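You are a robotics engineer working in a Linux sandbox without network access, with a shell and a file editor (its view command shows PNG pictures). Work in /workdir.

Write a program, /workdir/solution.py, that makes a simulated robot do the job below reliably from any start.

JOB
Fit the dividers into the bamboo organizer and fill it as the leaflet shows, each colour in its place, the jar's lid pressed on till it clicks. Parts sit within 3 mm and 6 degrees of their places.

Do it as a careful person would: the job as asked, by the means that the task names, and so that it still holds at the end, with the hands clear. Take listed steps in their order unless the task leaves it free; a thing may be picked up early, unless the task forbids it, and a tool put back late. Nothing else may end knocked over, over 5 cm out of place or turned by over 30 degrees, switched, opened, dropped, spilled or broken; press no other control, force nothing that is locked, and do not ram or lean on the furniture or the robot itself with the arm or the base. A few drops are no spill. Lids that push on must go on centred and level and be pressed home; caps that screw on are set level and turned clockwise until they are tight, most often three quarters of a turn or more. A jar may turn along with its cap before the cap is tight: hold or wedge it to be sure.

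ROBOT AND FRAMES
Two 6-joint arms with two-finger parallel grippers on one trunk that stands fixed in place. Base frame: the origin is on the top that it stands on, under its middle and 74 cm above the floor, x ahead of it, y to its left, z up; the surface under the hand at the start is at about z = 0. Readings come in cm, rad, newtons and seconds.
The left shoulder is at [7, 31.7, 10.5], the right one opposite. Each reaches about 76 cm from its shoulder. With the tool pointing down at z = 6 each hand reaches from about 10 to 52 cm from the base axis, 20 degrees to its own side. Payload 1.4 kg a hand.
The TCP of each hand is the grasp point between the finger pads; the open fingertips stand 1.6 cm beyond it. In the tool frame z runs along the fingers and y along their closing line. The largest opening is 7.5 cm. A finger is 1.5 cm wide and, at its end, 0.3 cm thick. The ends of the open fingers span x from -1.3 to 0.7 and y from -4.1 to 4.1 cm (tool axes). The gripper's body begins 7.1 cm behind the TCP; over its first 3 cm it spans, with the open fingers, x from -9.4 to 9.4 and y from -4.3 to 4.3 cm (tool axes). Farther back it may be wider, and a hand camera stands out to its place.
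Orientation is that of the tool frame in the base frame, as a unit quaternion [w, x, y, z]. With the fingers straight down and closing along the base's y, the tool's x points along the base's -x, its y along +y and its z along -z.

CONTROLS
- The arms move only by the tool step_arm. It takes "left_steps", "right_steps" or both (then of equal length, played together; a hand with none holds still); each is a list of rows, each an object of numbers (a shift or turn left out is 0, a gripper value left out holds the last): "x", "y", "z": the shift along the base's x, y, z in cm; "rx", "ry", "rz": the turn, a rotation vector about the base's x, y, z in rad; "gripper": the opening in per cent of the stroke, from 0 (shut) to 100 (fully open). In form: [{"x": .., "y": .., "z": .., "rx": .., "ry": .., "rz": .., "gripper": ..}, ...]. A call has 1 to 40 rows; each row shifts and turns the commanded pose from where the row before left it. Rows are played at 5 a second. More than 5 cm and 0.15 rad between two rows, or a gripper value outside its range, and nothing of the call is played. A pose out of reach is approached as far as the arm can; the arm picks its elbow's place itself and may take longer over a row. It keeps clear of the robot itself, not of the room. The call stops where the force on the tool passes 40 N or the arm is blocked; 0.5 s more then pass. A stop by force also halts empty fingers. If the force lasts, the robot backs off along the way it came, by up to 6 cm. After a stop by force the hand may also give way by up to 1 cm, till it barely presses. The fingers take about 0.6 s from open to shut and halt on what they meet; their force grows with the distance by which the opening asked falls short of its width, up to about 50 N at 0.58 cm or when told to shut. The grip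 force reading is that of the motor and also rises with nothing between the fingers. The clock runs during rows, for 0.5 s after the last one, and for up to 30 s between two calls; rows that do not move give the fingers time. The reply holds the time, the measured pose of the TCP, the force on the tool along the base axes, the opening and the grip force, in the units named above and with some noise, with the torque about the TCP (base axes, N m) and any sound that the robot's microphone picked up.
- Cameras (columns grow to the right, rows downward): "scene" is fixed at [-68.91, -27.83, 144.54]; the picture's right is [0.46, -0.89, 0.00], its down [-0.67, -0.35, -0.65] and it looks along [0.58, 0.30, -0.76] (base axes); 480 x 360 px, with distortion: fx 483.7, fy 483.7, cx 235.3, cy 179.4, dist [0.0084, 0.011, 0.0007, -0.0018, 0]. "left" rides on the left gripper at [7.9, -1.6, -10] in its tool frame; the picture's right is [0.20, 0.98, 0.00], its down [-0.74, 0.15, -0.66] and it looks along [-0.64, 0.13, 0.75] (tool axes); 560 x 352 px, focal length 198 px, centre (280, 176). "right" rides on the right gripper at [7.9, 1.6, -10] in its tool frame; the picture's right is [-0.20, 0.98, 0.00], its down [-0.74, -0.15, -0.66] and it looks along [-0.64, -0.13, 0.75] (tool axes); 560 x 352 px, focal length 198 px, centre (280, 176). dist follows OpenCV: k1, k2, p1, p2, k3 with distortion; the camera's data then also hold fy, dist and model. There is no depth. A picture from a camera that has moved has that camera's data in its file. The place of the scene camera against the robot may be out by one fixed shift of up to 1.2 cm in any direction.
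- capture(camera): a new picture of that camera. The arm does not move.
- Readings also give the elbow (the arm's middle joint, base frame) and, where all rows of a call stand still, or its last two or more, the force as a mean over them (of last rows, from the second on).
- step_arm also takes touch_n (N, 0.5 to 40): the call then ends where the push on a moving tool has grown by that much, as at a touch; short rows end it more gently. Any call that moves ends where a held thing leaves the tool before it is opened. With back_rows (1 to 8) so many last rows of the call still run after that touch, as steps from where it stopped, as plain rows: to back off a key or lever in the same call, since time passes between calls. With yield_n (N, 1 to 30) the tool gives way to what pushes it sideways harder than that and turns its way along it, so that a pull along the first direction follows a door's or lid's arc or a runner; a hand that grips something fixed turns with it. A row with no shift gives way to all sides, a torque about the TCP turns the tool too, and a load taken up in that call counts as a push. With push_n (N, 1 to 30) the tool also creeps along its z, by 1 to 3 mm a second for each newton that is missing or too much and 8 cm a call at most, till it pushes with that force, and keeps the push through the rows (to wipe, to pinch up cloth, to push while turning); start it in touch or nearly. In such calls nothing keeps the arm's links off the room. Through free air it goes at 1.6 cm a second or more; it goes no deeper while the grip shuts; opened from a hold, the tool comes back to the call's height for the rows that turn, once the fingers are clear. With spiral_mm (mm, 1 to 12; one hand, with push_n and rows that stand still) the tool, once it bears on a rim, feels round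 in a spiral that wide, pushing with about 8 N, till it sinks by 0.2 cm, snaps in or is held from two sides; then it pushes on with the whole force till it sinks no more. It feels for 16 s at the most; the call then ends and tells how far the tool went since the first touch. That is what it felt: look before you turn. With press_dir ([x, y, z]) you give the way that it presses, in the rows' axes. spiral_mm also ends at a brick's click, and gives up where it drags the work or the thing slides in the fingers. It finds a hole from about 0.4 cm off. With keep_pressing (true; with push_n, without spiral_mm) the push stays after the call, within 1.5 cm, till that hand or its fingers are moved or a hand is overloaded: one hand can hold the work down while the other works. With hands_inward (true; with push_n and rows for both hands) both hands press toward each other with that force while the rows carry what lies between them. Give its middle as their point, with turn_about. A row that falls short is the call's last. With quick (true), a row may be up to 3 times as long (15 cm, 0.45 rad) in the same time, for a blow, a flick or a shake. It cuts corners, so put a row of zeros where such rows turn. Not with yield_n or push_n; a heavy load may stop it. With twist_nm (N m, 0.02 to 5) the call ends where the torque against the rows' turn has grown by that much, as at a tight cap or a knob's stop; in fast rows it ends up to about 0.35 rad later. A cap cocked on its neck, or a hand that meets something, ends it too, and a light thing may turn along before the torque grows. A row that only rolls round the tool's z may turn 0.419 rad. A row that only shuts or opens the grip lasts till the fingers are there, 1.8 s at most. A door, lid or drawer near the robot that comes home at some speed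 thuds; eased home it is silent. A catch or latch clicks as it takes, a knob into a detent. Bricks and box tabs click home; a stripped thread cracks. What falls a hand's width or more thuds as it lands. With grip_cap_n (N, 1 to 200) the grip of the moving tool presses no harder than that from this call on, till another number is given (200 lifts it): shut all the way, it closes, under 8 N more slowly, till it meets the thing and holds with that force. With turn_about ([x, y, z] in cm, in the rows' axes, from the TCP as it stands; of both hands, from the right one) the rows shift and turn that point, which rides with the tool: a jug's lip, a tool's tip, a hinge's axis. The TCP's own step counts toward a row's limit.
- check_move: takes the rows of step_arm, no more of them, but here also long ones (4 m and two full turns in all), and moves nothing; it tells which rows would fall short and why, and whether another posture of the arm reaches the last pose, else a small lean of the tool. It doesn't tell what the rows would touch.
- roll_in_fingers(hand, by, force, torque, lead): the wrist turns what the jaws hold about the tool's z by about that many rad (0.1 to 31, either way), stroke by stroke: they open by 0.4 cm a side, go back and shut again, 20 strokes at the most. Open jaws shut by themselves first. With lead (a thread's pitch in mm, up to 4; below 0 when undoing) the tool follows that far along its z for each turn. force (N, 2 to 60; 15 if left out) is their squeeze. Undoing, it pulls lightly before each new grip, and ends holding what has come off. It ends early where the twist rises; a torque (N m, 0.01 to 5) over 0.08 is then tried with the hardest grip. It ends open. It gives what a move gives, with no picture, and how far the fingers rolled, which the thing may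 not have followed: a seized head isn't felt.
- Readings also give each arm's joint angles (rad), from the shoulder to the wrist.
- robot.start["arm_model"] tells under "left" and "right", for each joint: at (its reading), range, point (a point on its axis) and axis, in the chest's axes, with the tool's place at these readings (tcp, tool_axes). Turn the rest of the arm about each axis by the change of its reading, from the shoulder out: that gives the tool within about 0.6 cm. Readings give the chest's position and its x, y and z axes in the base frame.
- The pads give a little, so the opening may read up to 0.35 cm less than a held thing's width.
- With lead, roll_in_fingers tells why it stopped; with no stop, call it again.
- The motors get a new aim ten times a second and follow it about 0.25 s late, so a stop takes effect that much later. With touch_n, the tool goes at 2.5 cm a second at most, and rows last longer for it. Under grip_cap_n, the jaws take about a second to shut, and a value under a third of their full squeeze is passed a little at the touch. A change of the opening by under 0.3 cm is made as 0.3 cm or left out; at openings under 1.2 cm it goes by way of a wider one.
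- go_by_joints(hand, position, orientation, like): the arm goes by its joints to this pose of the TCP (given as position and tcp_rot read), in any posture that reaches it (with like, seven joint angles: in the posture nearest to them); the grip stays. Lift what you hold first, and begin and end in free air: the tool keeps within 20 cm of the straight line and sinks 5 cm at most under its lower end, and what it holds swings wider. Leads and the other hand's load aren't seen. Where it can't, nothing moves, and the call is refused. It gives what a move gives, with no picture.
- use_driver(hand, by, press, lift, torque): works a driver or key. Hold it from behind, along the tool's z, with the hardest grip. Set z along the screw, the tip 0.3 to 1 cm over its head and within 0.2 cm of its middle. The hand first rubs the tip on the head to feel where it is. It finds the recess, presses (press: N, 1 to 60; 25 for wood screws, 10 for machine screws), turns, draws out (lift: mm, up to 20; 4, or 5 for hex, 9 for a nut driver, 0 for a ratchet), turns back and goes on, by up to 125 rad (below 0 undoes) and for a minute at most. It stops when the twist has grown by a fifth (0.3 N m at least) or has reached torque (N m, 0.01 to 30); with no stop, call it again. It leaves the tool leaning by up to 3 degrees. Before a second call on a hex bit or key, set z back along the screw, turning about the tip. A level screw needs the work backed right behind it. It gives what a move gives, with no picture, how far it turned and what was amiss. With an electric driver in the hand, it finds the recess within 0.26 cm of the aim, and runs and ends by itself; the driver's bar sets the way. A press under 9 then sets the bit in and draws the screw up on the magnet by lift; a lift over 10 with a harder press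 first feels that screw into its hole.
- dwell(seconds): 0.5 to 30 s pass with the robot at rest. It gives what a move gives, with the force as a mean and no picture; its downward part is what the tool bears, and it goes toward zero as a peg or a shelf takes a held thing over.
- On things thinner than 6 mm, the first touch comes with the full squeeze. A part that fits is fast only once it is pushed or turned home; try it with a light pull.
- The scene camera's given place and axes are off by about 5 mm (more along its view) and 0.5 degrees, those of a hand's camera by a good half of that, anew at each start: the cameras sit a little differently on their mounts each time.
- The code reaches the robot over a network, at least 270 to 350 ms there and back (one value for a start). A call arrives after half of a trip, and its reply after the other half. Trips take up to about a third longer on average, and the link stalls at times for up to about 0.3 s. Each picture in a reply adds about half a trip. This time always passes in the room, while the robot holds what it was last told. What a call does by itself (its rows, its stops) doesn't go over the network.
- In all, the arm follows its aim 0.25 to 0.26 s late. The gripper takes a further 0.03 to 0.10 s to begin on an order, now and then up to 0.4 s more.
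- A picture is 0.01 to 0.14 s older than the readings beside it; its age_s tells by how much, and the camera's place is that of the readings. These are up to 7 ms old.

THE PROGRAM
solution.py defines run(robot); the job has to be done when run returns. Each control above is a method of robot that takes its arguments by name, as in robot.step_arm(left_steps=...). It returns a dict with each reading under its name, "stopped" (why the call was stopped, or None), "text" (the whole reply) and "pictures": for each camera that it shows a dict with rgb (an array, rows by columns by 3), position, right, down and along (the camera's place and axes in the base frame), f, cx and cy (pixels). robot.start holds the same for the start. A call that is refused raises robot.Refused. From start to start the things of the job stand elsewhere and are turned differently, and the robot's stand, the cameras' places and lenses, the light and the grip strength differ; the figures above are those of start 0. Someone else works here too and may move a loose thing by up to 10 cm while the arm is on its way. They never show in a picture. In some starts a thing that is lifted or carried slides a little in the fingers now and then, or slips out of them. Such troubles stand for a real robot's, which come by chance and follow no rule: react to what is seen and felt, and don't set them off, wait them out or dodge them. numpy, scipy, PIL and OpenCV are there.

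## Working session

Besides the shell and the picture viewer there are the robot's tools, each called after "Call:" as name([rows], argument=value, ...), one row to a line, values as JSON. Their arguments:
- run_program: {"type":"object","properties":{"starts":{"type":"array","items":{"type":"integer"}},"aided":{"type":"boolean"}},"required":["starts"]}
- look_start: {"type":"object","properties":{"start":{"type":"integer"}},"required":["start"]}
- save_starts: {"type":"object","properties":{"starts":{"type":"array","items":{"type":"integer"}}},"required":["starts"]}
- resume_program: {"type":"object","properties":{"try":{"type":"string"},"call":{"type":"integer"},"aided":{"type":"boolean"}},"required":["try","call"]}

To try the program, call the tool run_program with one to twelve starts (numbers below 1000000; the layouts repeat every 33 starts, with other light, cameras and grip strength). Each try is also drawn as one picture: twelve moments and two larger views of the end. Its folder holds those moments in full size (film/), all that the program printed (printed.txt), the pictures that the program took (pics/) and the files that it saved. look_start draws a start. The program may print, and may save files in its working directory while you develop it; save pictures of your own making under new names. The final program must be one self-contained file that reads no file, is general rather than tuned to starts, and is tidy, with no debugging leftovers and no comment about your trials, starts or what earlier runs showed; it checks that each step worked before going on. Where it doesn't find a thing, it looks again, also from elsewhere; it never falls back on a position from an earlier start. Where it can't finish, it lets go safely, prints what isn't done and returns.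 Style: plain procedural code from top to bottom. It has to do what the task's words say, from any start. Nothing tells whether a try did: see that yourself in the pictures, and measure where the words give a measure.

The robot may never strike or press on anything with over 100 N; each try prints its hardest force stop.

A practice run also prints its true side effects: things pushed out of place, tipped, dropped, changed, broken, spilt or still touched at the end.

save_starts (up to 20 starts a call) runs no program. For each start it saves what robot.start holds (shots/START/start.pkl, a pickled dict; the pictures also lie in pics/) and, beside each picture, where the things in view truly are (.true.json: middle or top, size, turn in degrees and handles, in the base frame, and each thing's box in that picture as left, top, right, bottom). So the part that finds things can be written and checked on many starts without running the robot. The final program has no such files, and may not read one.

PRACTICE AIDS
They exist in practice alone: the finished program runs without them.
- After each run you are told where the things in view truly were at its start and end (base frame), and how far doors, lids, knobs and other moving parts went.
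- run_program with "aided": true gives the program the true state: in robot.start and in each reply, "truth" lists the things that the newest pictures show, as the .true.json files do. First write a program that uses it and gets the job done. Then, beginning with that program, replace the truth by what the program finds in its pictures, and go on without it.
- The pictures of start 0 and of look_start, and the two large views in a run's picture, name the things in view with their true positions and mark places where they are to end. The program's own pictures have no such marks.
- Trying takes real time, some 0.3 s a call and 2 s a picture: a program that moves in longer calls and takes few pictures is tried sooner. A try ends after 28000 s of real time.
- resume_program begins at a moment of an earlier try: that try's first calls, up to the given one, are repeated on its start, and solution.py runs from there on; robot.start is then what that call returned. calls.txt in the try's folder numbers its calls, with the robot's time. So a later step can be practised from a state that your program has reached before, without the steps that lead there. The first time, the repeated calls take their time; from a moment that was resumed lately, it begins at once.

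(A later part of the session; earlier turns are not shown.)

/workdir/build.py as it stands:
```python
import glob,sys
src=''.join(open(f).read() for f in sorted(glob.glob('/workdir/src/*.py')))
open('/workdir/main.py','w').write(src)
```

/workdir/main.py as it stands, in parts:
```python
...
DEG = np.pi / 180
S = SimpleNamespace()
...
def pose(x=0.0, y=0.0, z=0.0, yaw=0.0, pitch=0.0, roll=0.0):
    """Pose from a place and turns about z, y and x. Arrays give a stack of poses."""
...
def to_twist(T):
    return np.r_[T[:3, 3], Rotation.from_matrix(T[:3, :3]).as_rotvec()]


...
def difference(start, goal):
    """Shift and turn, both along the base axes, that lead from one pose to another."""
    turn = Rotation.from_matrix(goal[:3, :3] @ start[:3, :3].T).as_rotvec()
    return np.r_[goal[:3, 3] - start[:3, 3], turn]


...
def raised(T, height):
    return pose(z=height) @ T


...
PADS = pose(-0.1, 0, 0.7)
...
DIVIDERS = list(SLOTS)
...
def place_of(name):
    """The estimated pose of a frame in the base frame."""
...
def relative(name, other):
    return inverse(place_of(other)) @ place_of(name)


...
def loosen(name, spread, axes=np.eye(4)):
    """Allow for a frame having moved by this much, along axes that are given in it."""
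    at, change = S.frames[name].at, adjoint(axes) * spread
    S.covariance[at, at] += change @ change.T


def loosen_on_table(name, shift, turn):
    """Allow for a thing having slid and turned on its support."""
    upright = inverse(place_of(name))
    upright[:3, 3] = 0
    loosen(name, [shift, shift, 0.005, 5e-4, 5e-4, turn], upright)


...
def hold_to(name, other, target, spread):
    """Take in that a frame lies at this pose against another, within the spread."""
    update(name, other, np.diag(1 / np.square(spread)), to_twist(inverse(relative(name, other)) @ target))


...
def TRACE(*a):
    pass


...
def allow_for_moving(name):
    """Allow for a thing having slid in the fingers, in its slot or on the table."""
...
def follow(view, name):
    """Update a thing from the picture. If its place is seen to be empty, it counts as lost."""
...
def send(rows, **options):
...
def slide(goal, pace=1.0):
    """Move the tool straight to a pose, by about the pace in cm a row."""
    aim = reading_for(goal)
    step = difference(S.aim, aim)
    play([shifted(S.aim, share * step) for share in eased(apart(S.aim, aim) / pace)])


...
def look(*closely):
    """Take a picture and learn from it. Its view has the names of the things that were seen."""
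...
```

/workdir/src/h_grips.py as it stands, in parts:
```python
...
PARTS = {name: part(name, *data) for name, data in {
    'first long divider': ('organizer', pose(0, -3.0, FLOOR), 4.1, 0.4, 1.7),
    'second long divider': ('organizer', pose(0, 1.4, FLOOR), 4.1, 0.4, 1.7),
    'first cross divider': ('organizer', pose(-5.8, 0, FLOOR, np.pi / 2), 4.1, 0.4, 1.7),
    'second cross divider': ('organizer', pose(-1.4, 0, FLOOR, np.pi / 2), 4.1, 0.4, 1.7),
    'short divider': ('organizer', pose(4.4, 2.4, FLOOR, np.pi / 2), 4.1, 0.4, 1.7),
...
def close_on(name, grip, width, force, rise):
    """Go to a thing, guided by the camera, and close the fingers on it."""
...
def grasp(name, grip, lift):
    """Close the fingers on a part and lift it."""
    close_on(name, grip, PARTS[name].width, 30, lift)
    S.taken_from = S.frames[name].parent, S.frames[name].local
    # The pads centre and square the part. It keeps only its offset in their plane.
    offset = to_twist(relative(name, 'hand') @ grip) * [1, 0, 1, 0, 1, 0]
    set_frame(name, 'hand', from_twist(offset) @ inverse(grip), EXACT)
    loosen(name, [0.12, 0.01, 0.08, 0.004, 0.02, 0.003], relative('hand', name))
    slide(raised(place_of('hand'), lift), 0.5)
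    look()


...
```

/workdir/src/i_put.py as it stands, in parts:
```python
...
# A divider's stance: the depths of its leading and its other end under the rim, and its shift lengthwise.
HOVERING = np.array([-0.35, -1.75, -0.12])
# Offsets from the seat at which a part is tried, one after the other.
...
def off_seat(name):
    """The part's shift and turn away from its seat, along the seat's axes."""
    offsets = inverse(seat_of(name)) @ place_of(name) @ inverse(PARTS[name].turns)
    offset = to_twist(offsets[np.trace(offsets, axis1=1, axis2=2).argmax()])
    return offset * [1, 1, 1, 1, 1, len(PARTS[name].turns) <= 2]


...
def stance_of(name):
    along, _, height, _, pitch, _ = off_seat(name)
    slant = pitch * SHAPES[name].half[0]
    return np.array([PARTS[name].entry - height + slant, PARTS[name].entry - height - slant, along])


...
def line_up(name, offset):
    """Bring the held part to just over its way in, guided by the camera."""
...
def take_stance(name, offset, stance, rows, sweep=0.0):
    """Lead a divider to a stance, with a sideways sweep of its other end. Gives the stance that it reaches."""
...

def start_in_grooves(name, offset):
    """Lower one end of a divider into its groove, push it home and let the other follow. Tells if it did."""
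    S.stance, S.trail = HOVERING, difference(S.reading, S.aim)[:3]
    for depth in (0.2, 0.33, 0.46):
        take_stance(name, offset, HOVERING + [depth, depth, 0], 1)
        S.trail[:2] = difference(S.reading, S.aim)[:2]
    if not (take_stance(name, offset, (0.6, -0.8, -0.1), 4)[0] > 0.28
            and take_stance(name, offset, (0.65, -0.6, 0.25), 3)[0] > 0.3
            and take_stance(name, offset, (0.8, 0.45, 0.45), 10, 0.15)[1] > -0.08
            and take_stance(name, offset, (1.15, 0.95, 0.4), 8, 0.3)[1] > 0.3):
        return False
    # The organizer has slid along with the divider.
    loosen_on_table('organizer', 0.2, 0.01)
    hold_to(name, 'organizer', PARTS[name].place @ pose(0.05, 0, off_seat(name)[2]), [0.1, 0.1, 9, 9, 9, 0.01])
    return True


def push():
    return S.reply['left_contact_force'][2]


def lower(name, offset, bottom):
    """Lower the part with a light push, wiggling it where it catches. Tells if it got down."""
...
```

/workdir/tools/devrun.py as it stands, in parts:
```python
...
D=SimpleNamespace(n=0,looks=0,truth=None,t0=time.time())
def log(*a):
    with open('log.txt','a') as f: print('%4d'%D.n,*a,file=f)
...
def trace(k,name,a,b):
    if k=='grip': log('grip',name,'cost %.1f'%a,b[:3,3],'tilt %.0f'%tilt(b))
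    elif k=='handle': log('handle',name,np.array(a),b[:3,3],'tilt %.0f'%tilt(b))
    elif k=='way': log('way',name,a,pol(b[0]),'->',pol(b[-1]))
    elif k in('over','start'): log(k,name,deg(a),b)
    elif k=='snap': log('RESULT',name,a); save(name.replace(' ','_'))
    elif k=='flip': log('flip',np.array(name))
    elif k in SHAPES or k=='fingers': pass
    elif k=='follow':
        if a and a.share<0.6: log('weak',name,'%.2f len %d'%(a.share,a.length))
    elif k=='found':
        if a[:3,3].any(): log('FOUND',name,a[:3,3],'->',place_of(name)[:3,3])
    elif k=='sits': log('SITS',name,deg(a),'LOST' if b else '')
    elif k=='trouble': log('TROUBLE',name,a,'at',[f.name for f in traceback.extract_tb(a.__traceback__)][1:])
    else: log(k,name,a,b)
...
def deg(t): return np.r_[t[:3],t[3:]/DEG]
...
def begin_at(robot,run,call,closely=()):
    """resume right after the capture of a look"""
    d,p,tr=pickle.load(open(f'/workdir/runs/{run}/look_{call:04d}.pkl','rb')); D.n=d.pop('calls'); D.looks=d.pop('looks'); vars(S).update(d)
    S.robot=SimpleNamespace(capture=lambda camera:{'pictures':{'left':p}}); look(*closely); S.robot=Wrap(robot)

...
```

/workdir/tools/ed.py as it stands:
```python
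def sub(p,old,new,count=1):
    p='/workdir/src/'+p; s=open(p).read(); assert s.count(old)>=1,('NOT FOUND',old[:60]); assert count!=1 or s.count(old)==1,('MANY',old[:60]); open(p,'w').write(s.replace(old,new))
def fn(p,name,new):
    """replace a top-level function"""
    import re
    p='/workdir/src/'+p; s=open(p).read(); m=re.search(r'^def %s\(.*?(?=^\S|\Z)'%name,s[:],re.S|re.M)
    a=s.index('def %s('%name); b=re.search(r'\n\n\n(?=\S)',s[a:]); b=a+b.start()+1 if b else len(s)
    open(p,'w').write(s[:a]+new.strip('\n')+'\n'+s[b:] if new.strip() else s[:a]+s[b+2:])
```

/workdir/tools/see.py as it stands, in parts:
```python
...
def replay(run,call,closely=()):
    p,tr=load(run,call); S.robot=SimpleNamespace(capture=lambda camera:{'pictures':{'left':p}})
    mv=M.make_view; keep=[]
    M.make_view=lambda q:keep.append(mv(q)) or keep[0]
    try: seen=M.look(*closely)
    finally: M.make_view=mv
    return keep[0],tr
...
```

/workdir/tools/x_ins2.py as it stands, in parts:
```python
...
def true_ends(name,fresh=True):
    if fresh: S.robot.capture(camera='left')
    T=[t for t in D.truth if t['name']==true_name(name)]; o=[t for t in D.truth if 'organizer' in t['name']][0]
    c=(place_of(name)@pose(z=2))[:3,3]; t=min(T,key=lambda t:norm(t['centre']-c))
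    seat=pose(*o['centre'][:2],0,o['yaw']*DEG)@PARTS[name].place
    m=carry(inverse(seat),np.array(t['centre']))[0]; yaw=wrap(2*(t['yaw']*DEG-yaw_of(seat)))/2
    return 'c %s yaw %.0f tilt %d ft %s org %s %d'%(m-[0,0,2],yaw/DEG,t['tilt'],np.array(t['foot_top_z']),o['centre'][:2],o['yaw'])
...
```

View /workdir/start0/pics/000_scene.png

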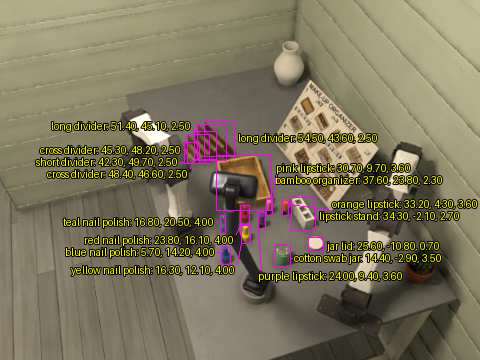

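```bash
cd /workdir; cat solution.py; cat runs/024_start52/log.txt | head -60; ls runs | tail -20; du -sh runs; df -h /workdir | tail -1; free -m
```

```text
import sys; sys.path.insert(0,'/workdir/tools')
from x_ins2 import *
def run(robot):
    trials(robot,'021_start52',261,'second cross divider',[(0,0.15,0),(-.2,.15,0),(0,0,0),(0,.3,0),(.2,0,0),(0,-.3,0)])
 275 TRIAL (0, 0.15, 0)
 276     [-0.25  0.35  5.34  0.37  5.91 -0.04] c [0.14 0.44 5.3 ] yaw 0 tilt 5 ft [ 5.2 10.4] org [46.7, 2.8] 107
 278     [-0.13  0.04  4.21 -0.29  5.65 -0.12] c [0.25 0.09 4.2 ] yaw 0 tilt 2 ft [4.4 8.9] org [46.7, 2.8] 107 [ 1.5 -0.3  1.9]
 280 TRUE inhand second cross divider [-1.33 -0.1   0.01] tilt 1 (-5) op 0.33
 280     [ 0.01  0.1   4.19 -0.31  5.63 -0.14] c [0.34 0.06 4.2 ] yaw 0 tilt 1 ft [4.5 8.8] org [46.7, 2.8] 107 [2.  0.  0.9]
 282     [ 0.03  0.07  3.7  -0.3   2.94  0.34] c [0.25 0.09 3.8 ] yaw 0 tilt 2 ft [4.  8.6] org [46.7, 2.8] 107 [-0.8  1.8  0.2]
 284 TRUE inhand second cross divider [-1.5  -0.21  0.13] tilt 8 (6) op 0.33
 284     [ 0.26  0.06  3.06 -0.17  1.7   0.07] c [0.56 0.1  3.2 ] yaw 0 tilt 8 ft [2.7 8.7] org [46.6, 2.8] 107 [-0.5 -0.6  0.4]
 286 TRUE inhand second cross divider [-1.42 -0.22  0.13] tilt 7 (5) op 0.33
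 295 TRIAL (-0.2, 0.15, 0)
 296     [-0.32  0.15  5.13  0.13  5.37  0.12] c [0.02 0.37 5.1 ] yaw 0 tilt 5 ft [ 5.  10.2] org [46.6, 2.8] 107
 298     [-0.5   0.24  4.41  0.23  5.9   0.22] c [-0.17  0.43  4.4 ] yaw 0 tilt 4 ft [4.4 9.4] org [46.6, 2.8] 107 [-1.1  1.5 -0.1]
 300     [-0.41  0.3   4.38  0.24  6.02  0.21] c [-0.17  0.43  4.3 ] yaw 0 tilt 3 ft [4.4 9.3] org [46.6, 2.8] 107 [1.8 0.  2.5]
 302     [-0.31  0.35  4.    0.07  3.14  0.47] c [-0.05  0.5   4.1 ] yaw 0 tilt 0 ft [4.5 8.6] org [46.6, 2.8] 107 [-0.8  2.8  0.6]
 304     [-0.58  0.38  3.85  0.52  3.1   0.72] c [-0.21  0.65  4.  ] yaw 1 tilt 1 ft [4.4 8.6] org [46.6, 2.8] 107 [-0.6 -0.5  7.6]
 314 TRIAL (0, 0, 0)
 315     [-0.11 -0.05  5.18 -0.13  5.32 -0.01] c [0.18 0.22 5.1 ] yaw 0 tilt 5 ft [ 5.  10.2] org [46.6, 2.8] 107
 317     [-0.01 -0.1   4.25 -0.27  5.48 -0.09] c [0.25 0.09 4.2 ] yaw 0 tilt 5 ft [4.1 9.3] org [46.6, 2.8] 107 [1.4 0.5 0.7]
 319     [ 0.03 -0.07  4.21 -0.13  5.46 -0.02] c [0.34 0.06 4.2 ] yaw 0 tilt 5 ft [4.  9.3] org [46.6, 2.8] 107 [0.8 1.6 0.1]
 321     [ 0.06 -0.12  3.75 -0.12  2.81  0.32] c [ 0.22 -0.    3.8 ] yaw 0 tilt 2 ft [4.  8.6] org [46.6, 2.7] 107 [ 0.6 -0.3  1.4]
 323     [ 0.06 -0.17  3.33 -0.19  1.92  0.45] c [0.1  0.03 3.2 ] yaw 1 tilt 1 ft [3.6 7.9] org [46.5, 2.7] 106 [ 1.4 -0.5  0.4]
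 335 TRIAL (0, 0.3, 0)
 336     [-0.09  0.27  5.19  0.    5.39  0.11] c [0.21 0.41 5.1 ] yaw 1 tilt 5 ft [ 4.9 10.3] org [46.5, 2.7] 106
 338     [-0.31  0.4   4.5   0.09  5.76  0.21] c [0.04 0.56 4.5 ] yaw 1 tilt 3 ft [4.6 9.4] org [46.5, 2.7] 106 [ 1.1 -0.4  1.8]
 340     [-0.16  0.46  4.33 -0.01  5.95  0.25] c [0.14 0.54 4.3 ] yaw 1 tilt 2 ft [4.6 9.1] org [46.5, 2.7] 106 [ 2.4 -0.4  1.9]
 342     [ 0.07  0.41  3.95 -0.05  2.63  0.33] c [0.51 0.74 4.1 ] yaw 1 tilt 2 ft [4.4 8.8] org [46.5, 2.7] 106 [-1.3  1.4  2.9]
 344     [-0.08  0.49  3.86  0.36  2.67  0.43] c [0.32 0.8  4.1 ] yaw 1 tilt 1 ft [4.4 8.7] org [46.5, 2.7] 106 [ 0.  -1.2  7. ]
 353 TRIAL (0.2, 0, 0)
 354     [0.13 0.   5.09 0.16 5.32 0.02] c [0.47 0.23 5.1 ] yaw 0 tilt 6 ft [ 4.9 10.4] org [46.5, 2.7] 106
 356     [-0.02 -0.    4.36  0.19  5.85 -0.09] c [0.34 0.17 4.5 ] yaw 0 tilt 4 ft [4.5 9.4] org [46.5, 2.7] 106 [ 1.2 -1.6  1.4]
 358     [ 0.19  0.03  4.3  -0.03  5.75 -0.27] c [0.41 0.04 4.5 ] yaw 1 tilt 3 ft [4.5 9.4] org [46.5, 2.7] 106 [ 1.1 -0.1  1. ]
 360     [ 0.42  0.04  3.79 -0.09  2.28  0.18] c [0.66 0.18 4.  ] yaw 1 tilt 1 ft [4.4 8.6] org [46.5, 2.7] 106 [-1.1  1.4  0.4]
 362     [ 0.29 -0.    3.38  0.17  1.86  0.33] c [0.54 0.11 3.6 ] yaw 1 tilt 4 ft [3.6 8.6] org [46.5, 2.7] 106 [ 1.  -0.5  2.7]
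 372 TRIAL (0, -0.3, 0)
 373     [-0.17 -0.3   5.2  -0.24  5.6  -0.3 ] c [ 0.17 -0.1   5.2 ] yaw 0 tilt 6 ft [ 4.9 10.6] org [46.5, 2.7] 106
 375     [-0.23 -0.48  4.46 -0.3   5.88 -0.26] c [ 0.14 -0.19  4.6 ] yaw 0 tilt 4 ft [4.6 9.6] org [46.5, 2.7] 106 [-0.2 -1.5  2.4]
 377     [-0.06 -0.37  4.38  0.06  6.01 -0.04] c [ 0.23 -0.22  4.5 ] yaw 0 tilt 3 ft [4.6 9.4] org [46.5, 2.7] 106 [0.3 0.9 1.1]
 379     [ 0.34 -0.44  3.84 -0.28  2.34  0.1 ] c [ 0.67 -0.14  4.  ] yaw 0 tilt 1 ft [4.5 8.6] org [46.5, 2.7] 106 [ 0.5 -1.1  3.1]
 381     [ 0.23 -0.31  3.54  0.18  1.9   0.39] c [ 0.61 -0.01  3.8 ] yaw 1 tilt 3 ft [3.9 8.6] org [46.5, 2.7] 106 [ 0.9 -0.4  4.2]
018_start6
018_start9
019_start0
019_start5
020_start0
021_start35
021_start41
021_start48
021_start49
021_start51
021_start52
021_start53
021_start57
021_start58
021_start59
021_start60
021_start61
022_start52
023_start52
024_start52
4.3G	runs
/dev/vda        252G  6.9G   75G   9% /
               total        used        free      shared  buff/cache   available
Mem:            3984         348        3542          13         324        3636
Swap:              0           0           0
```

```bash
cd /workdir; cat > /tmp/e.py <<'EOF'
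import sys; sys.path.insert(0,'/workdir/tools')
from ed import *
sub('i_put.py','HOVERING = np.array([-0.35, -1.75, -0.12])','HOVERING = np.array([-0.35, -1.75, -0.19])')
fn('i_put.py','start_in_grooves','''
def start_in_grooves(name, offset):
    """Lower one end of a divider into its groove, push it home and let the other follow. Tells if it did."""
    S.stance, S.trail = HOVERING, difference(S.reading, S.aim)[:3]
    for depth in (0.2, 0.33, 0.46):
        take_stance(name, offset, HOVERING + [depth, depth, 0], 1)
        S.trail[:2] = difference(S.reading, S.aim)[:2]
    take_stance(name, offset, (0.6, -0.8, -0.15), 4)
    take_stance(name, offset, (0.65, -0.6, 0.25), 3)
    if take_stance(name, offset, (0.8, 0.45, 0.45), 10, 0.15)[:2].sum() < 0.5 and push() > 3:
        return False
    take_stance(name, offset, (1.25, 1.15, 0.4), 8, 0.3)
    # The organizer slides along with the divider, and an end that catches turns it in the fingers.
    loosen_on_table('organizer', 0.25, 0.015)
    loosen(name, [0.05, 0.005, 0.05, 0.001, 0.07, 0.001], relative('hand', name) @ PADS)
    look('organizer')
    TRACE('started', name, off_seat(name), stance_of(name))
    if stance_of(name)[:2].min() < 0.5:
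        return False
    hold_to(name, 'organizer', PARTS[name].place @ pose(0.05, 0, off_seat(name)[2]), [0.1, 0.1, 9, 9, 9, 0.01])
    return True
''')
sub('h_grips.py',"close_on(name, grip, PARTS[name].width, 30, lift)","close_on(name, grip, PARTS[name].width, 200 if name in DIVIDERS else 30, lift)")
sub('../tools/devrun.py',"elif k in('over','start'):","elif k in('over','start','started'):")
EOF
python3 /tmp/e.py; python3 build.py
cat > tools/x_ins3.py <<'EOF'
import sys; sys.path.insert(0,'/workdir/tools')
from x_ins2 import *
def trials(robot,run,call,name,errs):
    begin_at(robot,run,call,['organizer']); M.TRACE=lambda *a:None
    send([{'gripper':0.}]+[{}]*3,grip_cap_n=200)
    for e in errs:
        off=pose(e[0],e[1],0,e[2]*DEG); line_up(name,off); log('TRIAL',e,deg(off_seat(name)),true_ends(name,False),'inhand %.1f'%deg(to_twist(relative('hand',name)@pose(pitch=np.pi)))[4])
        n=D.looks; ok=start_in_grooves(name,off)
        log('   ',ok,stance_of(name),deg(off_seat(name)),true_ends(name,D.looks==n),np.array(S.reply['left_contact_force']))
        slide(raised(place_of('hand'),5.6-off_seat(name)[2]),0.5); allow_for_moving(name); loosen_on_table('organizer',.2,.02)
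EOF
cat > solution.py <<'EOF'
import sys; sys.path.insert(0,'/workdir/tools')
from x_ins3 import *
def run(robot):
    trials(robot,'021_start52',261,'second cross divider',[(0,0,0),(0,0,0),(0,-.15,0),(0,.15,0),(-.1,-.15,0),(0,0,0),(0,-.3,0),(.1,-.1,0),(0,-.1,0),(-.2,-.1,0),(0,0,0),(0,-.1,0)])
EOF
```

```text
(no output)
```

Call:
resume_program(try="021_start52", call=261, aided=true)

```text
start 52: the program ran to its end; ended at 876 s after 222 calls; force stops 0; side effects: divider cross1 is still touched; picture: runs/025_start52/film.png
truly, at the start (base frame, cm): bamboo organizer middle [50.2, 1.0, 2.3], turned -178.0 degrees; long divider middle [75.5, 4.2, 2.5], turned 151.0 degrees; long divider middle [77.1, 7.2, 2.5], turned 151.0 degrees; cross divider middle [78.8, 10.2, 2.5], turned 151.0 degrees; cross divider middle [80.4, 13.2, 2.5], turned 151.0 degrees; short divider middle [82.1, 16.2, 2.5], turned 151.0 degrees; red nail polish middle [40.9, 18.6, 4.0], turned 143.0 degrees; teal nail polish middle [27.6, 12.7, 4.0], turned -155.0 degrees; yellow nail polish middle [29.8, 20.1, 4.0], turned 172.0 degrees; blue nail polish middle [10.7, 10.6, 4.0], turned 180.0 degrees; lipstick stand middle [31.9, -2.6, 2.7], turned -179.0 degrees; pink lipstick middle [35.8, 12.3, 3.6], turned 167.0 degrees; orange lipstick middle [30.3, 3.2, 3.6], turned -159.0 degrees; purple lipstick middle [20.3, 14.0, 3.6], turned -156.0 degrees; cotton swab jar middle [17.5, 2.2, 3.5], turned 180.0 degrees; jar lid middle [26.4, -9.4, 0.7], turned 167.0 degrees
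truly, at the end (base frame, cm): bamboo organizer middle [46.4, 2.6, 2.3], turned 107.0 degrees; long divider middle [45.0, 2.2, 2.5], turned 107.0 degrees; long divider middle [49.2, 3.5, 2.5], turned 107.0 degrees; cross divider middle [46.9, 1.1, 8.2], turned -163.0 degrees; cross divider middle [48.0, -3.0, 2.5], turned -163.0 degrees; short divider middle [64.6, 27.8, 2.5], turned 169.0 degrees; red nail polish middle [40.9, 18.6, 4.0], turned 143.0 degrees; teal nail polish middle [27.6, 12.7, 4.0], turned -155.0 degrees; yellow nail polish middle [29.8, 20.1, 4.0], turned 172.0 degrees; blue nail polish middle [10.7, 10.6, 4.0], turned 180.0 degrees; lipstick stand middle [31.9, -2.6, 2.7], turned -179.0 degrees; pink lipstick middle [35.8, 12.3, 3.6], turned 167.0 degrees; orange lipstick middle [30.3, 3.2, 3.6], turned -159.0 degrees; purple lipstick middle [20.3, 14.0, 3.6], turned -156.0 degrees; cotton swab jar middle [17.5, 2.2, 3.5], turned 180.0 degrees; leaflet middle [54.3, -22.5, 13.3], turned -171.0 degrees
```

```bash
cd /workdir; cat runs/025_start52/log.txt | sed 's/org .*\] 10[0-9]//' | grep -v TRUE
```

```text
 274 TRIAL (0, 0, 0) [-0.23  0.02  5.22  0.07  5.31  0.04] c [0.11 0.34 5.4 ] yaw 0 tilt 5 ft [ 5.3 10.4]  inhand -0.1
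 282     True [1.09 0.81 0.  ] [ 0.   -0.03  3.15 -0.13  1.06  0.36] c [0.12 0.03 3.1 ] yaw 0 tilt 1 ft [3.5 7.6]  [-1.2  1.1 -0.1]
 290 TRIAL (0, 0, 0) [-0.16  0.02  5.15 -0.2   5.27 -0.18] c [0.25 0.09 5.1 ] yaw 0 tilt 4 ft [ 5.1 10.1]  inhand -0.2
 298     True [ 1.26  1.03 -0.01] [-0.01 -0.02  2.95 -0.29  0.88  0.27] c [0.12 0.03 2.9 ] yaw 0 tilt 1 ft [3.4 7.4]  [-0.2  2.7 -1. ]
 305 TRIAL (0, -0.15, 0) [-0.2  -0.2   5.11 -0.06  5.27 -0.06] c [ 0.09 -0.07  5.  ] yaw 0 tilt 4 ft [ 5. 10.]  inhand -0.3
 313     False [0.17 0.96 0.08] [ 0.08 -0.02  3.53  0.11 -3.02  0.41] c [0.12 0.03 3.5 ] yaw 0 tilt 4 ft [3.5 8.5]  [ 3.4 -0.5  2.1]
 325 TRIAL (0, 0.15, 0) [-0.15  0.02  5.04 -0.21  5.23  0.16] c [0.02 0.37 5.2 ] yaw 0 tilt 4 ft [ 5.1 10.3]  inhand -0.2
 333     True [1.47 1.28 0.  ] [ 0.   -0.02  2.72 -0.55  0.74  0.16] c [0.12 0.03 2.6 ] yaw 0 tilt 1 ft [3.1 7.2]  [ 1.7 -1.3  0.9]
 345 TRIAL (-0.1, -0.15, 0) [-0.33 -0.12  5.25  0.18  5.51 -0.08] c [-0.1  -0.01  5.1 ] yaw 0 tilt 5 ft [ 5.  10.2]  inhand -0.2
 353     True [ 1.42  1.05 -0.01] [-0.01 -0.03  2.86 -0.17  1.41  0.27] c [0.12 0.03 2.8 ] yaw 0 tilt 1 ft [3.2 7.4]  [-1.5  1.6 -0.7]
 360 TRIAL (0, 0, 0) [-0.14  0.04  5.17  0.08  5.1  -0.12] c [0.15 0.12 5.1 ] yaw 0 tilt 4 ft [ 5.1 10.2]  inhand -0.1
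 368     True [0.97 0.71 0.02] [ 0.02  0.02  3.26 -0.74  0.99 -0.1 ] c [0.06 0.15 3.2 ] yaw 0 tilt 1 ft [3.7 7.8]  [1.7 0.1 0.6]
 378 TRIAL (0, -0.3, 0) [-0.13 -0.52  4.95 -0.4   5.21  0.03] c [ 0.03 -0.26  5.2 ] yaw 0 tilt 4 ft [ 5.2 10.3]  inhand -0.2
 386     False [0.17 0.87 0.12] [ 0.12 -0.04  3.58  0.   -2.66  0.26] c [0.12 0.03 3.6 ] yaw 0 tilt 3 ft [3.7 8.5]  [0.8 0.4 2.5]
 399 TRIAL (0.1, -0.1, 0) [-0.07 -0.12  5.12 -0.15  5.5   0.13] c [0.31 0.28 5.2 ] yaw 0 tilt 5 ft [ 5.1 10.4]  inhand -0.1
 407     True [1.01 0.69 0.01] [ 0.01 -0.05  3.25 -0.36  1.23  0.37] c [0.12 0.03 3.3 ] yaw 0 tilt 1 ft [3.6 7.9]  [-1.2  0.8  0.5]
 419 TRIAL (0, -0.1, 0) [-0.25 -0.11  5.18 -0.03  5.5   0.04] c [0.15 0.12 5.  ] yaw 0 tilt 5 ft [ 4.8 10.1]  inhand 0.0
 427     True [0.95 0.6  0.  ] [ 0.   -0.05  3.33 -0.19  1.31  0.32] c [0.12 0.03 3.4 ] yaw 0 tilt 2 ft [3.7 8.1]  [-0.5  1.2  0.1]
 437 TRIAL (-0.2, -0.1, 0) [-0.36 -0.13  5.14 -0.02  5.34  0.02] c [-0.19  0.02  5.3 ] yaw 0 tilt 6 ft [ 5.1 10.6]  inhand 0.0
 445     True [ 1.15  0.76 -0.02] [-0.02 -0.03  3.14 -0.6   1.51  0.05] c [0.12 0.03 3.2 ] yaw 0 tilt 2 ft [3.5 7.9]  [-0.1  0.2  0.5]
 452 TRIAL (0, 0, 0) [-0.16  0.02  5.18  0.04  5.28 -0.29] c [0.03 0.06 5.3 ] yaw 0 tilt 5 ft [ 5.1 10.5]  inhand 0.3
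 460     False [0.81 0.47 0.02] [ 0.02 -0.05  3.46 -0.18  1.3   0.3 ] c [0.12 0.03 3.6 ] yaw 0 tilt 2 ft [3.9 8.3]  [ 1.1 -0.8  0.7]
 474 TRIAL (0, -0.1, 0) [-0.08 -0.2   4.98 -0.35  5.27 -0.2 ] c [ 0.22 -0.    5.  ] yaw 0 tilt 5 ft [ 4.8 10.1]  inhand 0.4
 482     True [1.08 0.79 0.01] [ 0.01 -0.07  3.16 -0.25  1.11  0.42] c [0.12 0.03 3.3 ] yaw 0 tilt 2 ft [3.6 8. ]  [ 1.7 -1.2 -0.1]
```

```bash
cd /workdir; cat tools/see.py; grep -n "" runs/021_start53/log.txt | head -40; ls runs/021_start53 | head -40
```

```text
"""see.py RUN call... [k=2] [crop=x0,y0,x1,y1] [raw=1] : replay looks and overlay"""
from lab import *
import glob
def load(run,call):
    call=max(k for k in (int(f[-8:-4]) for f in glob.glob(f'/workdir/runs/{run}/look_*')) if k<=call)
    d,p,tr=pickle.load(open(f'/workdir/runs/{run}/look_{call:04d}.pkl','rb')); d.pop('calls'); d.pop('looks'); vars(S).update({'tries':0,'random':np.random.default_rng(0)}|d); return p,tr
def replay(run,call,closely=()):
    p,tr=load(run,call); S.robot=SimpleNamespace(capture=lambda camera:{'pictures':{'left':p}})
    mv=M.make_view; keep=[]
    M.make_view=lambda q:keep.append(mv(q)) or keep[0]
    try: seen=M.look(*closely)
    finally: M.make_view=mv
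    return keep[0],tr
if __name__=='__main__':
    o=dict(a.split('=') for a in sys.argv[2:] if '=' in a); ims=[]
    for c in [int(a) for a in sys.argv[2:] if '=' not in a]:
        v,tr=replay(sys.argv[1],c,o['closely'].split(',') if 'closely' in o else ()); k=float(o.get('k',1)); k=int(k); crop=eval(o.get('crop','(0,0,560,280)'))
        print(c,'seen',sorted(v.seen),'lost',S.lost)
        if o.get('raw'): ims.append(cv2.resize(v.rgb[crop[1]:crop[3],crop[0]:crop[2],::-1].astype(np.uint8),None,fx=k,fy=k,interpolation=cv2.INTER_CUBIC))
        if o.get('raw')!='2': ims.append(overlay(v,k=k,crop=crop))
        cv2.putText(ims[-1],str(c),(3,14),0,.5,(0,0,255),2)
    cv2.imwrite('/workdir/v/a.png',sheet(ims,int(o.get('n',3))))
1:  18 flip [582.38 801.64]
2:  22 flip [804.05 602.21]
3:  24 RESULT survey []
4:  24 SNAP survey
5:  24 way organizer 264.08153765683426 r39 az-15 h57 -> r34 az-12 h-17
6:  24 handle organizer [27.  27.   0.4] [ 0.1 -7.7  3.9] tilt 0
7:  27 TRUE moved bamboo organizer [43.5 19.8  2.3] -> [48.1 25.8  2.3] tilt 0
8:  27 weak rack 0.56 len 54
9:  29 weak rack 0.48 len 69
10:  30 weak rack 0.43 len 63
11:  34 closed organizer 1.01 34.0
12:  38 TRUE moved bamboo organizer [48.1 25.8  2.3] -> [44.  20.3  2.3] tilt 0
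13:  38 way organizer 0.018844401496821206 r35 az-12 h-16 -> r35 az-12 h-22
14:  38 way rack 461.58904205920817 r57 az15 h44 -> r52 az15 h21
15:  38 handle rack [9.   9.   3.19] [ 0.56 -1.7   4.17] tilt 44
16:  47 closed rack 3.2 10.1
17:  51 way rack 3.059724657270558 r52 az15 h22 -> r52 az15 h17
18:  51 RESULT arranged None
19:  51 SNAP arranged
20:  52 grip first long divider cost 1.4 [ 0.46 -0.    3.77] tilt 32
21:  63 closed first long divider 0.32 31.4
22:  71 over first long divider [-0.4   0.06  5.1  -0.02  4.36 -0.22] None
23:  72 start first long divider [-0.52  0.21  4.59 -0.18  4.65 -0.41] [ 0.1 -0.4  5. ]
24:  73 start first long divider [-0.31  0.01  4.63  0.01  5.56 -0.2 ] [ 0.9 -0.2  2.2]
25:  74 start first long divider [-0.43 -0.03  4.09 -0.4   3.37 -0.11] [-1.  -0.4  5. ]
26:  75 start first long divider [-0.49 -0.07  3.83 -0.12  2.58 -0.24] [-0.6  0.3  5.5]
27:  76 lower first long divider [3.28 3.59 0.  ] [-1.2 -0.6  4.8]
28:  77 lower first long divider [2.73 3.19 0.  ] [-0.3  0.2  5.1]
29:  78 lower first long divider [2.69 3.05 1.  ] [-0.1 -0.2  1.9]
30:  79 lower first long divider [2.15 2.68 0.  ] [-0.2 -0.3  4.6]
31:  80 lower first long divider [1.78 2.48 0.  ] [-2.  -0.8  9.1]
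32:  81 lower first long divider [1.98 2.52 1.  ] [-0.6 -0.4  3.2]
33:  82 lower first long divider [2.02 2.54 2.  ] [ 0.1 -0.1  3.9]
34:  83 lower first long divider [2.04 2.53 3.  ] [-0.4 -0.7  3.4]
35:  84 lower first long divider [2.03 2.5  4.  ] [ 0.  -0.2  3.7]
36:  85 lower first long divider [1.6  2.39 0.  ] [-2.5 -0.2 12.1]
37:  86 lower first long divider [1.89 2.48 1.  ] [0.7 0.3 3.5]
38:  87 lower first long divider [1.98 2.52 2.  ] [-1.4  0.4  1.4]
39:  88 lower first long divider [2.02 2.48 3.  ] [-0.1  0.6  4.1]
40:  89 lower first long divider [1.98 2.5  4.  ] [-1.7  0.5  2.4]
calls.txt
film
film.png
log.txt
look_0002.pkl
look_0004.pkl
look_0006.pkl
look_0008.pkl
look_0010.pkl
look_0012.pkl
look_0014.pkl
look_0016.pkl
look_0018.pkl
look_0020.pkl
look_0022.pkl
look_0024.pkl
look_0027.pkl
look_0029.pkl
look_0030.pkl
look_0033.pkl
look_0038.pkl
look_0041.pkl
look_0043.pkl
look_0044.pkl
look_0046.pkl
look_0051.pkl
look_0055.pkl
look_0057.pkl
look_0059.pkl
look_0061.pkl
look_0065.pkl
look_0067.pkl
look_0069.pkl
look_0071.pkl
look_0107.pkl
look_0109.pkl
look_0111.pkl
look_0113.pkl
look_0134.pkl
look_0136.pkl
```

```bash
cd /workdir; grep -n "" runs/021_start41/log.txt | head -30; ls runs/021_start41 | head -40; cat tools/det.py
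```

```text
1:  18 flip [296.4 297.5]
2:  18 weak organizer 0.55 len 246
3:  18 weak organizer 0.56 len 210
4:  18 weak organizer 0.58 len 129
5:  18 weak organizer 0.48 len 99
6:  18 weak organizer 0.42 len 36
7:  22 weak organizer 0.50 len 450
8:  22 flip [386.46 495.14]
9:  24 weak organizer 0.48 len 384
10:  24 weak organizer 0.56 len 261
11:  24 weak organizer 0.50 len 450
12:  24 weak organizer 0.52 len 363
13:  28 RESULT survey []
14:  28 SNAP survey
15:  28 way organizer 579.671554529617 r55 az-31 h135 -> r46 az-17 h-133
16:  28 handle organizer [37.   37.    1.42] [-0.46 -7.7   3.74] tilt 32
17:  31 weak organizer 0.32 len 279
18:  31 FOUND organizer [53.1   1.51  0.  ] -> [49.6   3.51  0.  ]
19:  31 TROUBLE arrange a pose is out of reach at ['arrange', 'drag', 'close_on', 'travel', 'way_to']
20:  33 way organizer 441.80775203067566 r51 az-31 h-134 -> r47 az-14 h-54
21:  33 handle organizer [27.   29.    3.22] [-10.5    5.33   3.85] tilt 16
22:  46 closed organizer 0.99 33.3
23:  50 TRUE moved bamboo organizer [50.4  4.   2.3] -> [52.5 18.4  2.3] tilt 0
24:  50 way organizer 20.034063320895484 r48 az-15 h-59 -> r48 az-15 h-48
25:  50 handle organizer [5.   5.   0.87] [10.5   0.29  3.85] tilt 16
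26:  60 closed organizer 0.99 32.8
27:  64 way organizer 3.527094080783428 r48 az-15 h-50 -> r46 az-15 h-55
28:  64 way rack 429.0185149648831 r76 az-24 h17 -> r53 az-41 h11
29:  64 handle rack [ 8.   39.   19.11] [10.41  5.    4.19] tilt 56
30:  78 closed rack 2.83 7.7
calls.txt
film
film.png
log.txt
look_0002.pkl
look_0004.pkl
look_0006.pkl
look_0008.pkl
look_0010.pkl
look_0012.pkl
look_0014.pkl
look_0016.pkl
look_0018.pkl
look_0020.pkl
look_0022.pkl
look_0024.pkl
look_0026.pkl
look_0028.pkl
look_0031.pkl
look_0033.pkl
look_0036.pkl
look_0038.pkl
look_0041.pkl
look_0043.pkl
look_0050.pkl
look_0053.pkl
look_0055.pkl
look_0057.pkl
look_0059.pkl
look_0064.pkl
look_0067.pkl
look_0069.pkl
look_0071.pkl
look_0073.pkl
look_0082.pkl
look_0085.pkl
look_0087.pkl
look_0089.pkl
look_0091.pkl
look_0099.pkl
from lab import *
def report(T,tag=''):
    msg=''
    for n in LOOSE_THINGS+['leaflet']:
        if n not in T: continue
        if n not in S.known: msg+=f' {n[:8]}:MISSING'; continue
        d=difference(T[n],place_of(n)); y=wrap(d[5])/DEG
        if n=='stand': y=(y+90)%180-90
        if n not in('organizer','rack','stand','leaflet'): y=0
        if norm(d[:3])>(1.5 if n!='leaflet' else 0) or abs(y)>2: msg+=f' {n[:8]}:{d[:2].round(1)},{y:.0f}'
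    print(tag,msg,S.lost or '')
def load10(st):
    start,L=pickle.load(open(f'/workdir/runs/010_start{st}/log.pkl','rb')); T=layout(st%33)[1]
    for l in L:
        for k,v in truth_things(l['truth']).items(): T.setdefault(k,v)
    return start,L,T
import os
def tr(n,sc,r,P):
    if n=='flip': print('flip',np.array(sc),end='')
    elif n in os.environ.get('TR',''): print('   ',n,'%.2f'%sc,r and '%.2f %.2f %d'%(r.share,r.creases,r.length),P[:2,3],'%.0f'%(yaw_of(P)/DEG))
M.TRACE=tr
if __name__=='__main__':
  for st in map(int,sys.argv[1:]):
    start,L,T=load10(st); start_estimates(start); S.held=None
    L=[L[k] for k in (5,6,1,0,2,4,3,7,8)]
    S.table_colour=colour_of_table([l['pic'] for l in L]); ims=[]; msg=''
    note_reply(L[0]['r']); V=[make_view(l['pic']) for l in L]
    for v in V[:3]: fit_fingers(v)
    for v in V[:5]: observe(v,sought=['organizer'])
    t0=time.time(); find_leaflet(V[:7]); turn_organizer_right(V[:4]); msg+='%.1fs'%(time.time()-t0)
    for k,v in enumerate(V):
        n0=len(S.known); observe(v); msg+=f' {k}:'+','.join(n[:3] for n in S.known[n0:] if 'div' not in n); ims.append(overlay(v,k=1) if len(sys.argv)>2 or k%3 or 1 else classes(v))
    print(msg); report(T,st); cv2.imwrite('/workdir/v/a.png',sheet(ims,3)); cv2.imwrite('/workdir/v/b.png',sheet([classes(v) for v in V],3))
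```

```bash
cd /workdir; export OMP_NUM_THREADS=1 OPENBLAS_NUM_THREADS=1; cat > tools/shares.py <<'EOF'
from see import *
name=sys.argv[1]
for run in sys.argv[2:]:
    run,lo,hi,step=(run.split(':')+['24','9999','1'][len(run.split(':'))-1:]); out=[]
    for c in sorted(int(f[-8:-4]) for f in glob.glob(f'/workdir/runs/{run}/look_*'))[::int(step)]:
        if not int(lo)<=c<=int(hi): continue
        rec=[]
        M.TRACE=lambda k,n,a,b: rec.append(a) if k=='follow' and n==name else None
        try: replay(run,c)
        except Exception as e: continue
        if rec and rec[0]: out.append('%d:%.0f/%.0f/%d'%(c,100*rec[0].share,100*rec[0].creases,rec[0].length))
    print(run,' '.join(out))
EOF
cd tools; time python3 shares.py organizer 021_start53:24:72:1 021_start41:24:100:1 021_start51:24:999:5 021_start57:24:999:5
```

```text
021_start53 24:98/93/426 27:72/54/405 29:79/57/432 30:80/55/426 33:80/56/327 38:75/53/426 67:74/55/366 69:75/53/360 71:75/53/363
021_start41 24:48/58/384 28:68/69/189 31:32/63/279 33:96/70/390 36:88/76/387 38:86/75/435 41:87/79/471 43:91/80/444 50:100/75/357 53:97/70/345 55:97/69/321 57:96/70/333 59:95/73/309 64:98/69/315 67:100/91/129 69:100/100/75 71:100/100/54 82:98/0/141 85:100/63/210 87:100/93/213 89:100/92/153 91:99/0/279 99:100/100/198
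021_start51 32:100/85/318 74:96/89/882 126:86/92/1326 173:88/91/1422 218:87/94/1152 245:94/81/213 262:89/94/1215 282:84/92/573 294:88/88/1134 321:72/86/510 335:91/93/1158 374:90/92/1263 418:86/92/1107 445:80/88/1587 456:95/91/549 477:90/87/1191 496:84/90/414 511:79/88/1341 528:88/91/522 543:82/90/1179 588:84/83/1650 624:83/82/1680 652:86/82/1578 667:82/76/1464
021_start57 34:100/92/306 99:99/95/867 157:91/93/1074 202:93/95/963 247:92/99/996 276:93/95/624 298:94/94/1146 317:95/98/198 328:94/95/1017 366:97/95/1152 381:97/96/1218 399:89/96/738 410:94/89/1263 444:92/94/1290 457:89/94/1401 481:100/100/84 493:94/95/1254 527:96/97/294 539:96/97/987 566:96/93/1278 579:92/94/894 601:96/94/1614 615:87/95/924 635:93/92/1461 648:91/96/537 667:94/95/1353 707:89/90/1821 734:91/94/1467
real	0m33.712s
user	0m33.175s
sys	0m0.696s
```

```bash
cd /workdir/tools; export OMP_NUM_THREADS=1 OPENBLAS_NUM_THREADS=1; python3 see.py 021_start41 6 4 20 22 24 28 n=2
```

```text
Traceback (most recent call last):
  File "/workdir/tools/see.py", line 17, in <module>
    v,tr=replay(sys.argv[1],c,o['closely'].split(',') if 'closely' in o else ()); k=float(o.get('k',1)); k=int(k); crop=eval(o.get('crop','(0,0,560,280)'))
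         ~~~~~~^^^^^^^^^^^^^^^^^^^^^^^^^^^^^^^^^^^^^^^^^^^^^^^^^^^^^^^^^^^^^^^^^
  File "/workdir/tools/see.py", line 11, in replay
    try: seen=M.look(*closely)
              ~~~~~~^^^^^^^^^^
  File "/workdir/main.py", line 1255, in look
    view = make_view(take_picture())
  File "/workdir/tools/see.py", line 10, in <lambda>
    M.make_view=lambda q:keep.append(mv(q)) or keep[0]
                                     ~~^^^
  File "/workdir/main.py", line 513, in make_view
    features = colour_features(cv2.GaussianBlur(rgb, (0, 0), 0.6))
  File "/workdir/main.py", line 497, in colour_features
    light = np.log((rgb + 6) / (S.table_colour + 6))
                                ^^^^^^^^^^^^^^
AttributeError: 'types.SimpleNamespace' object has no attribute 'table_colour'
```

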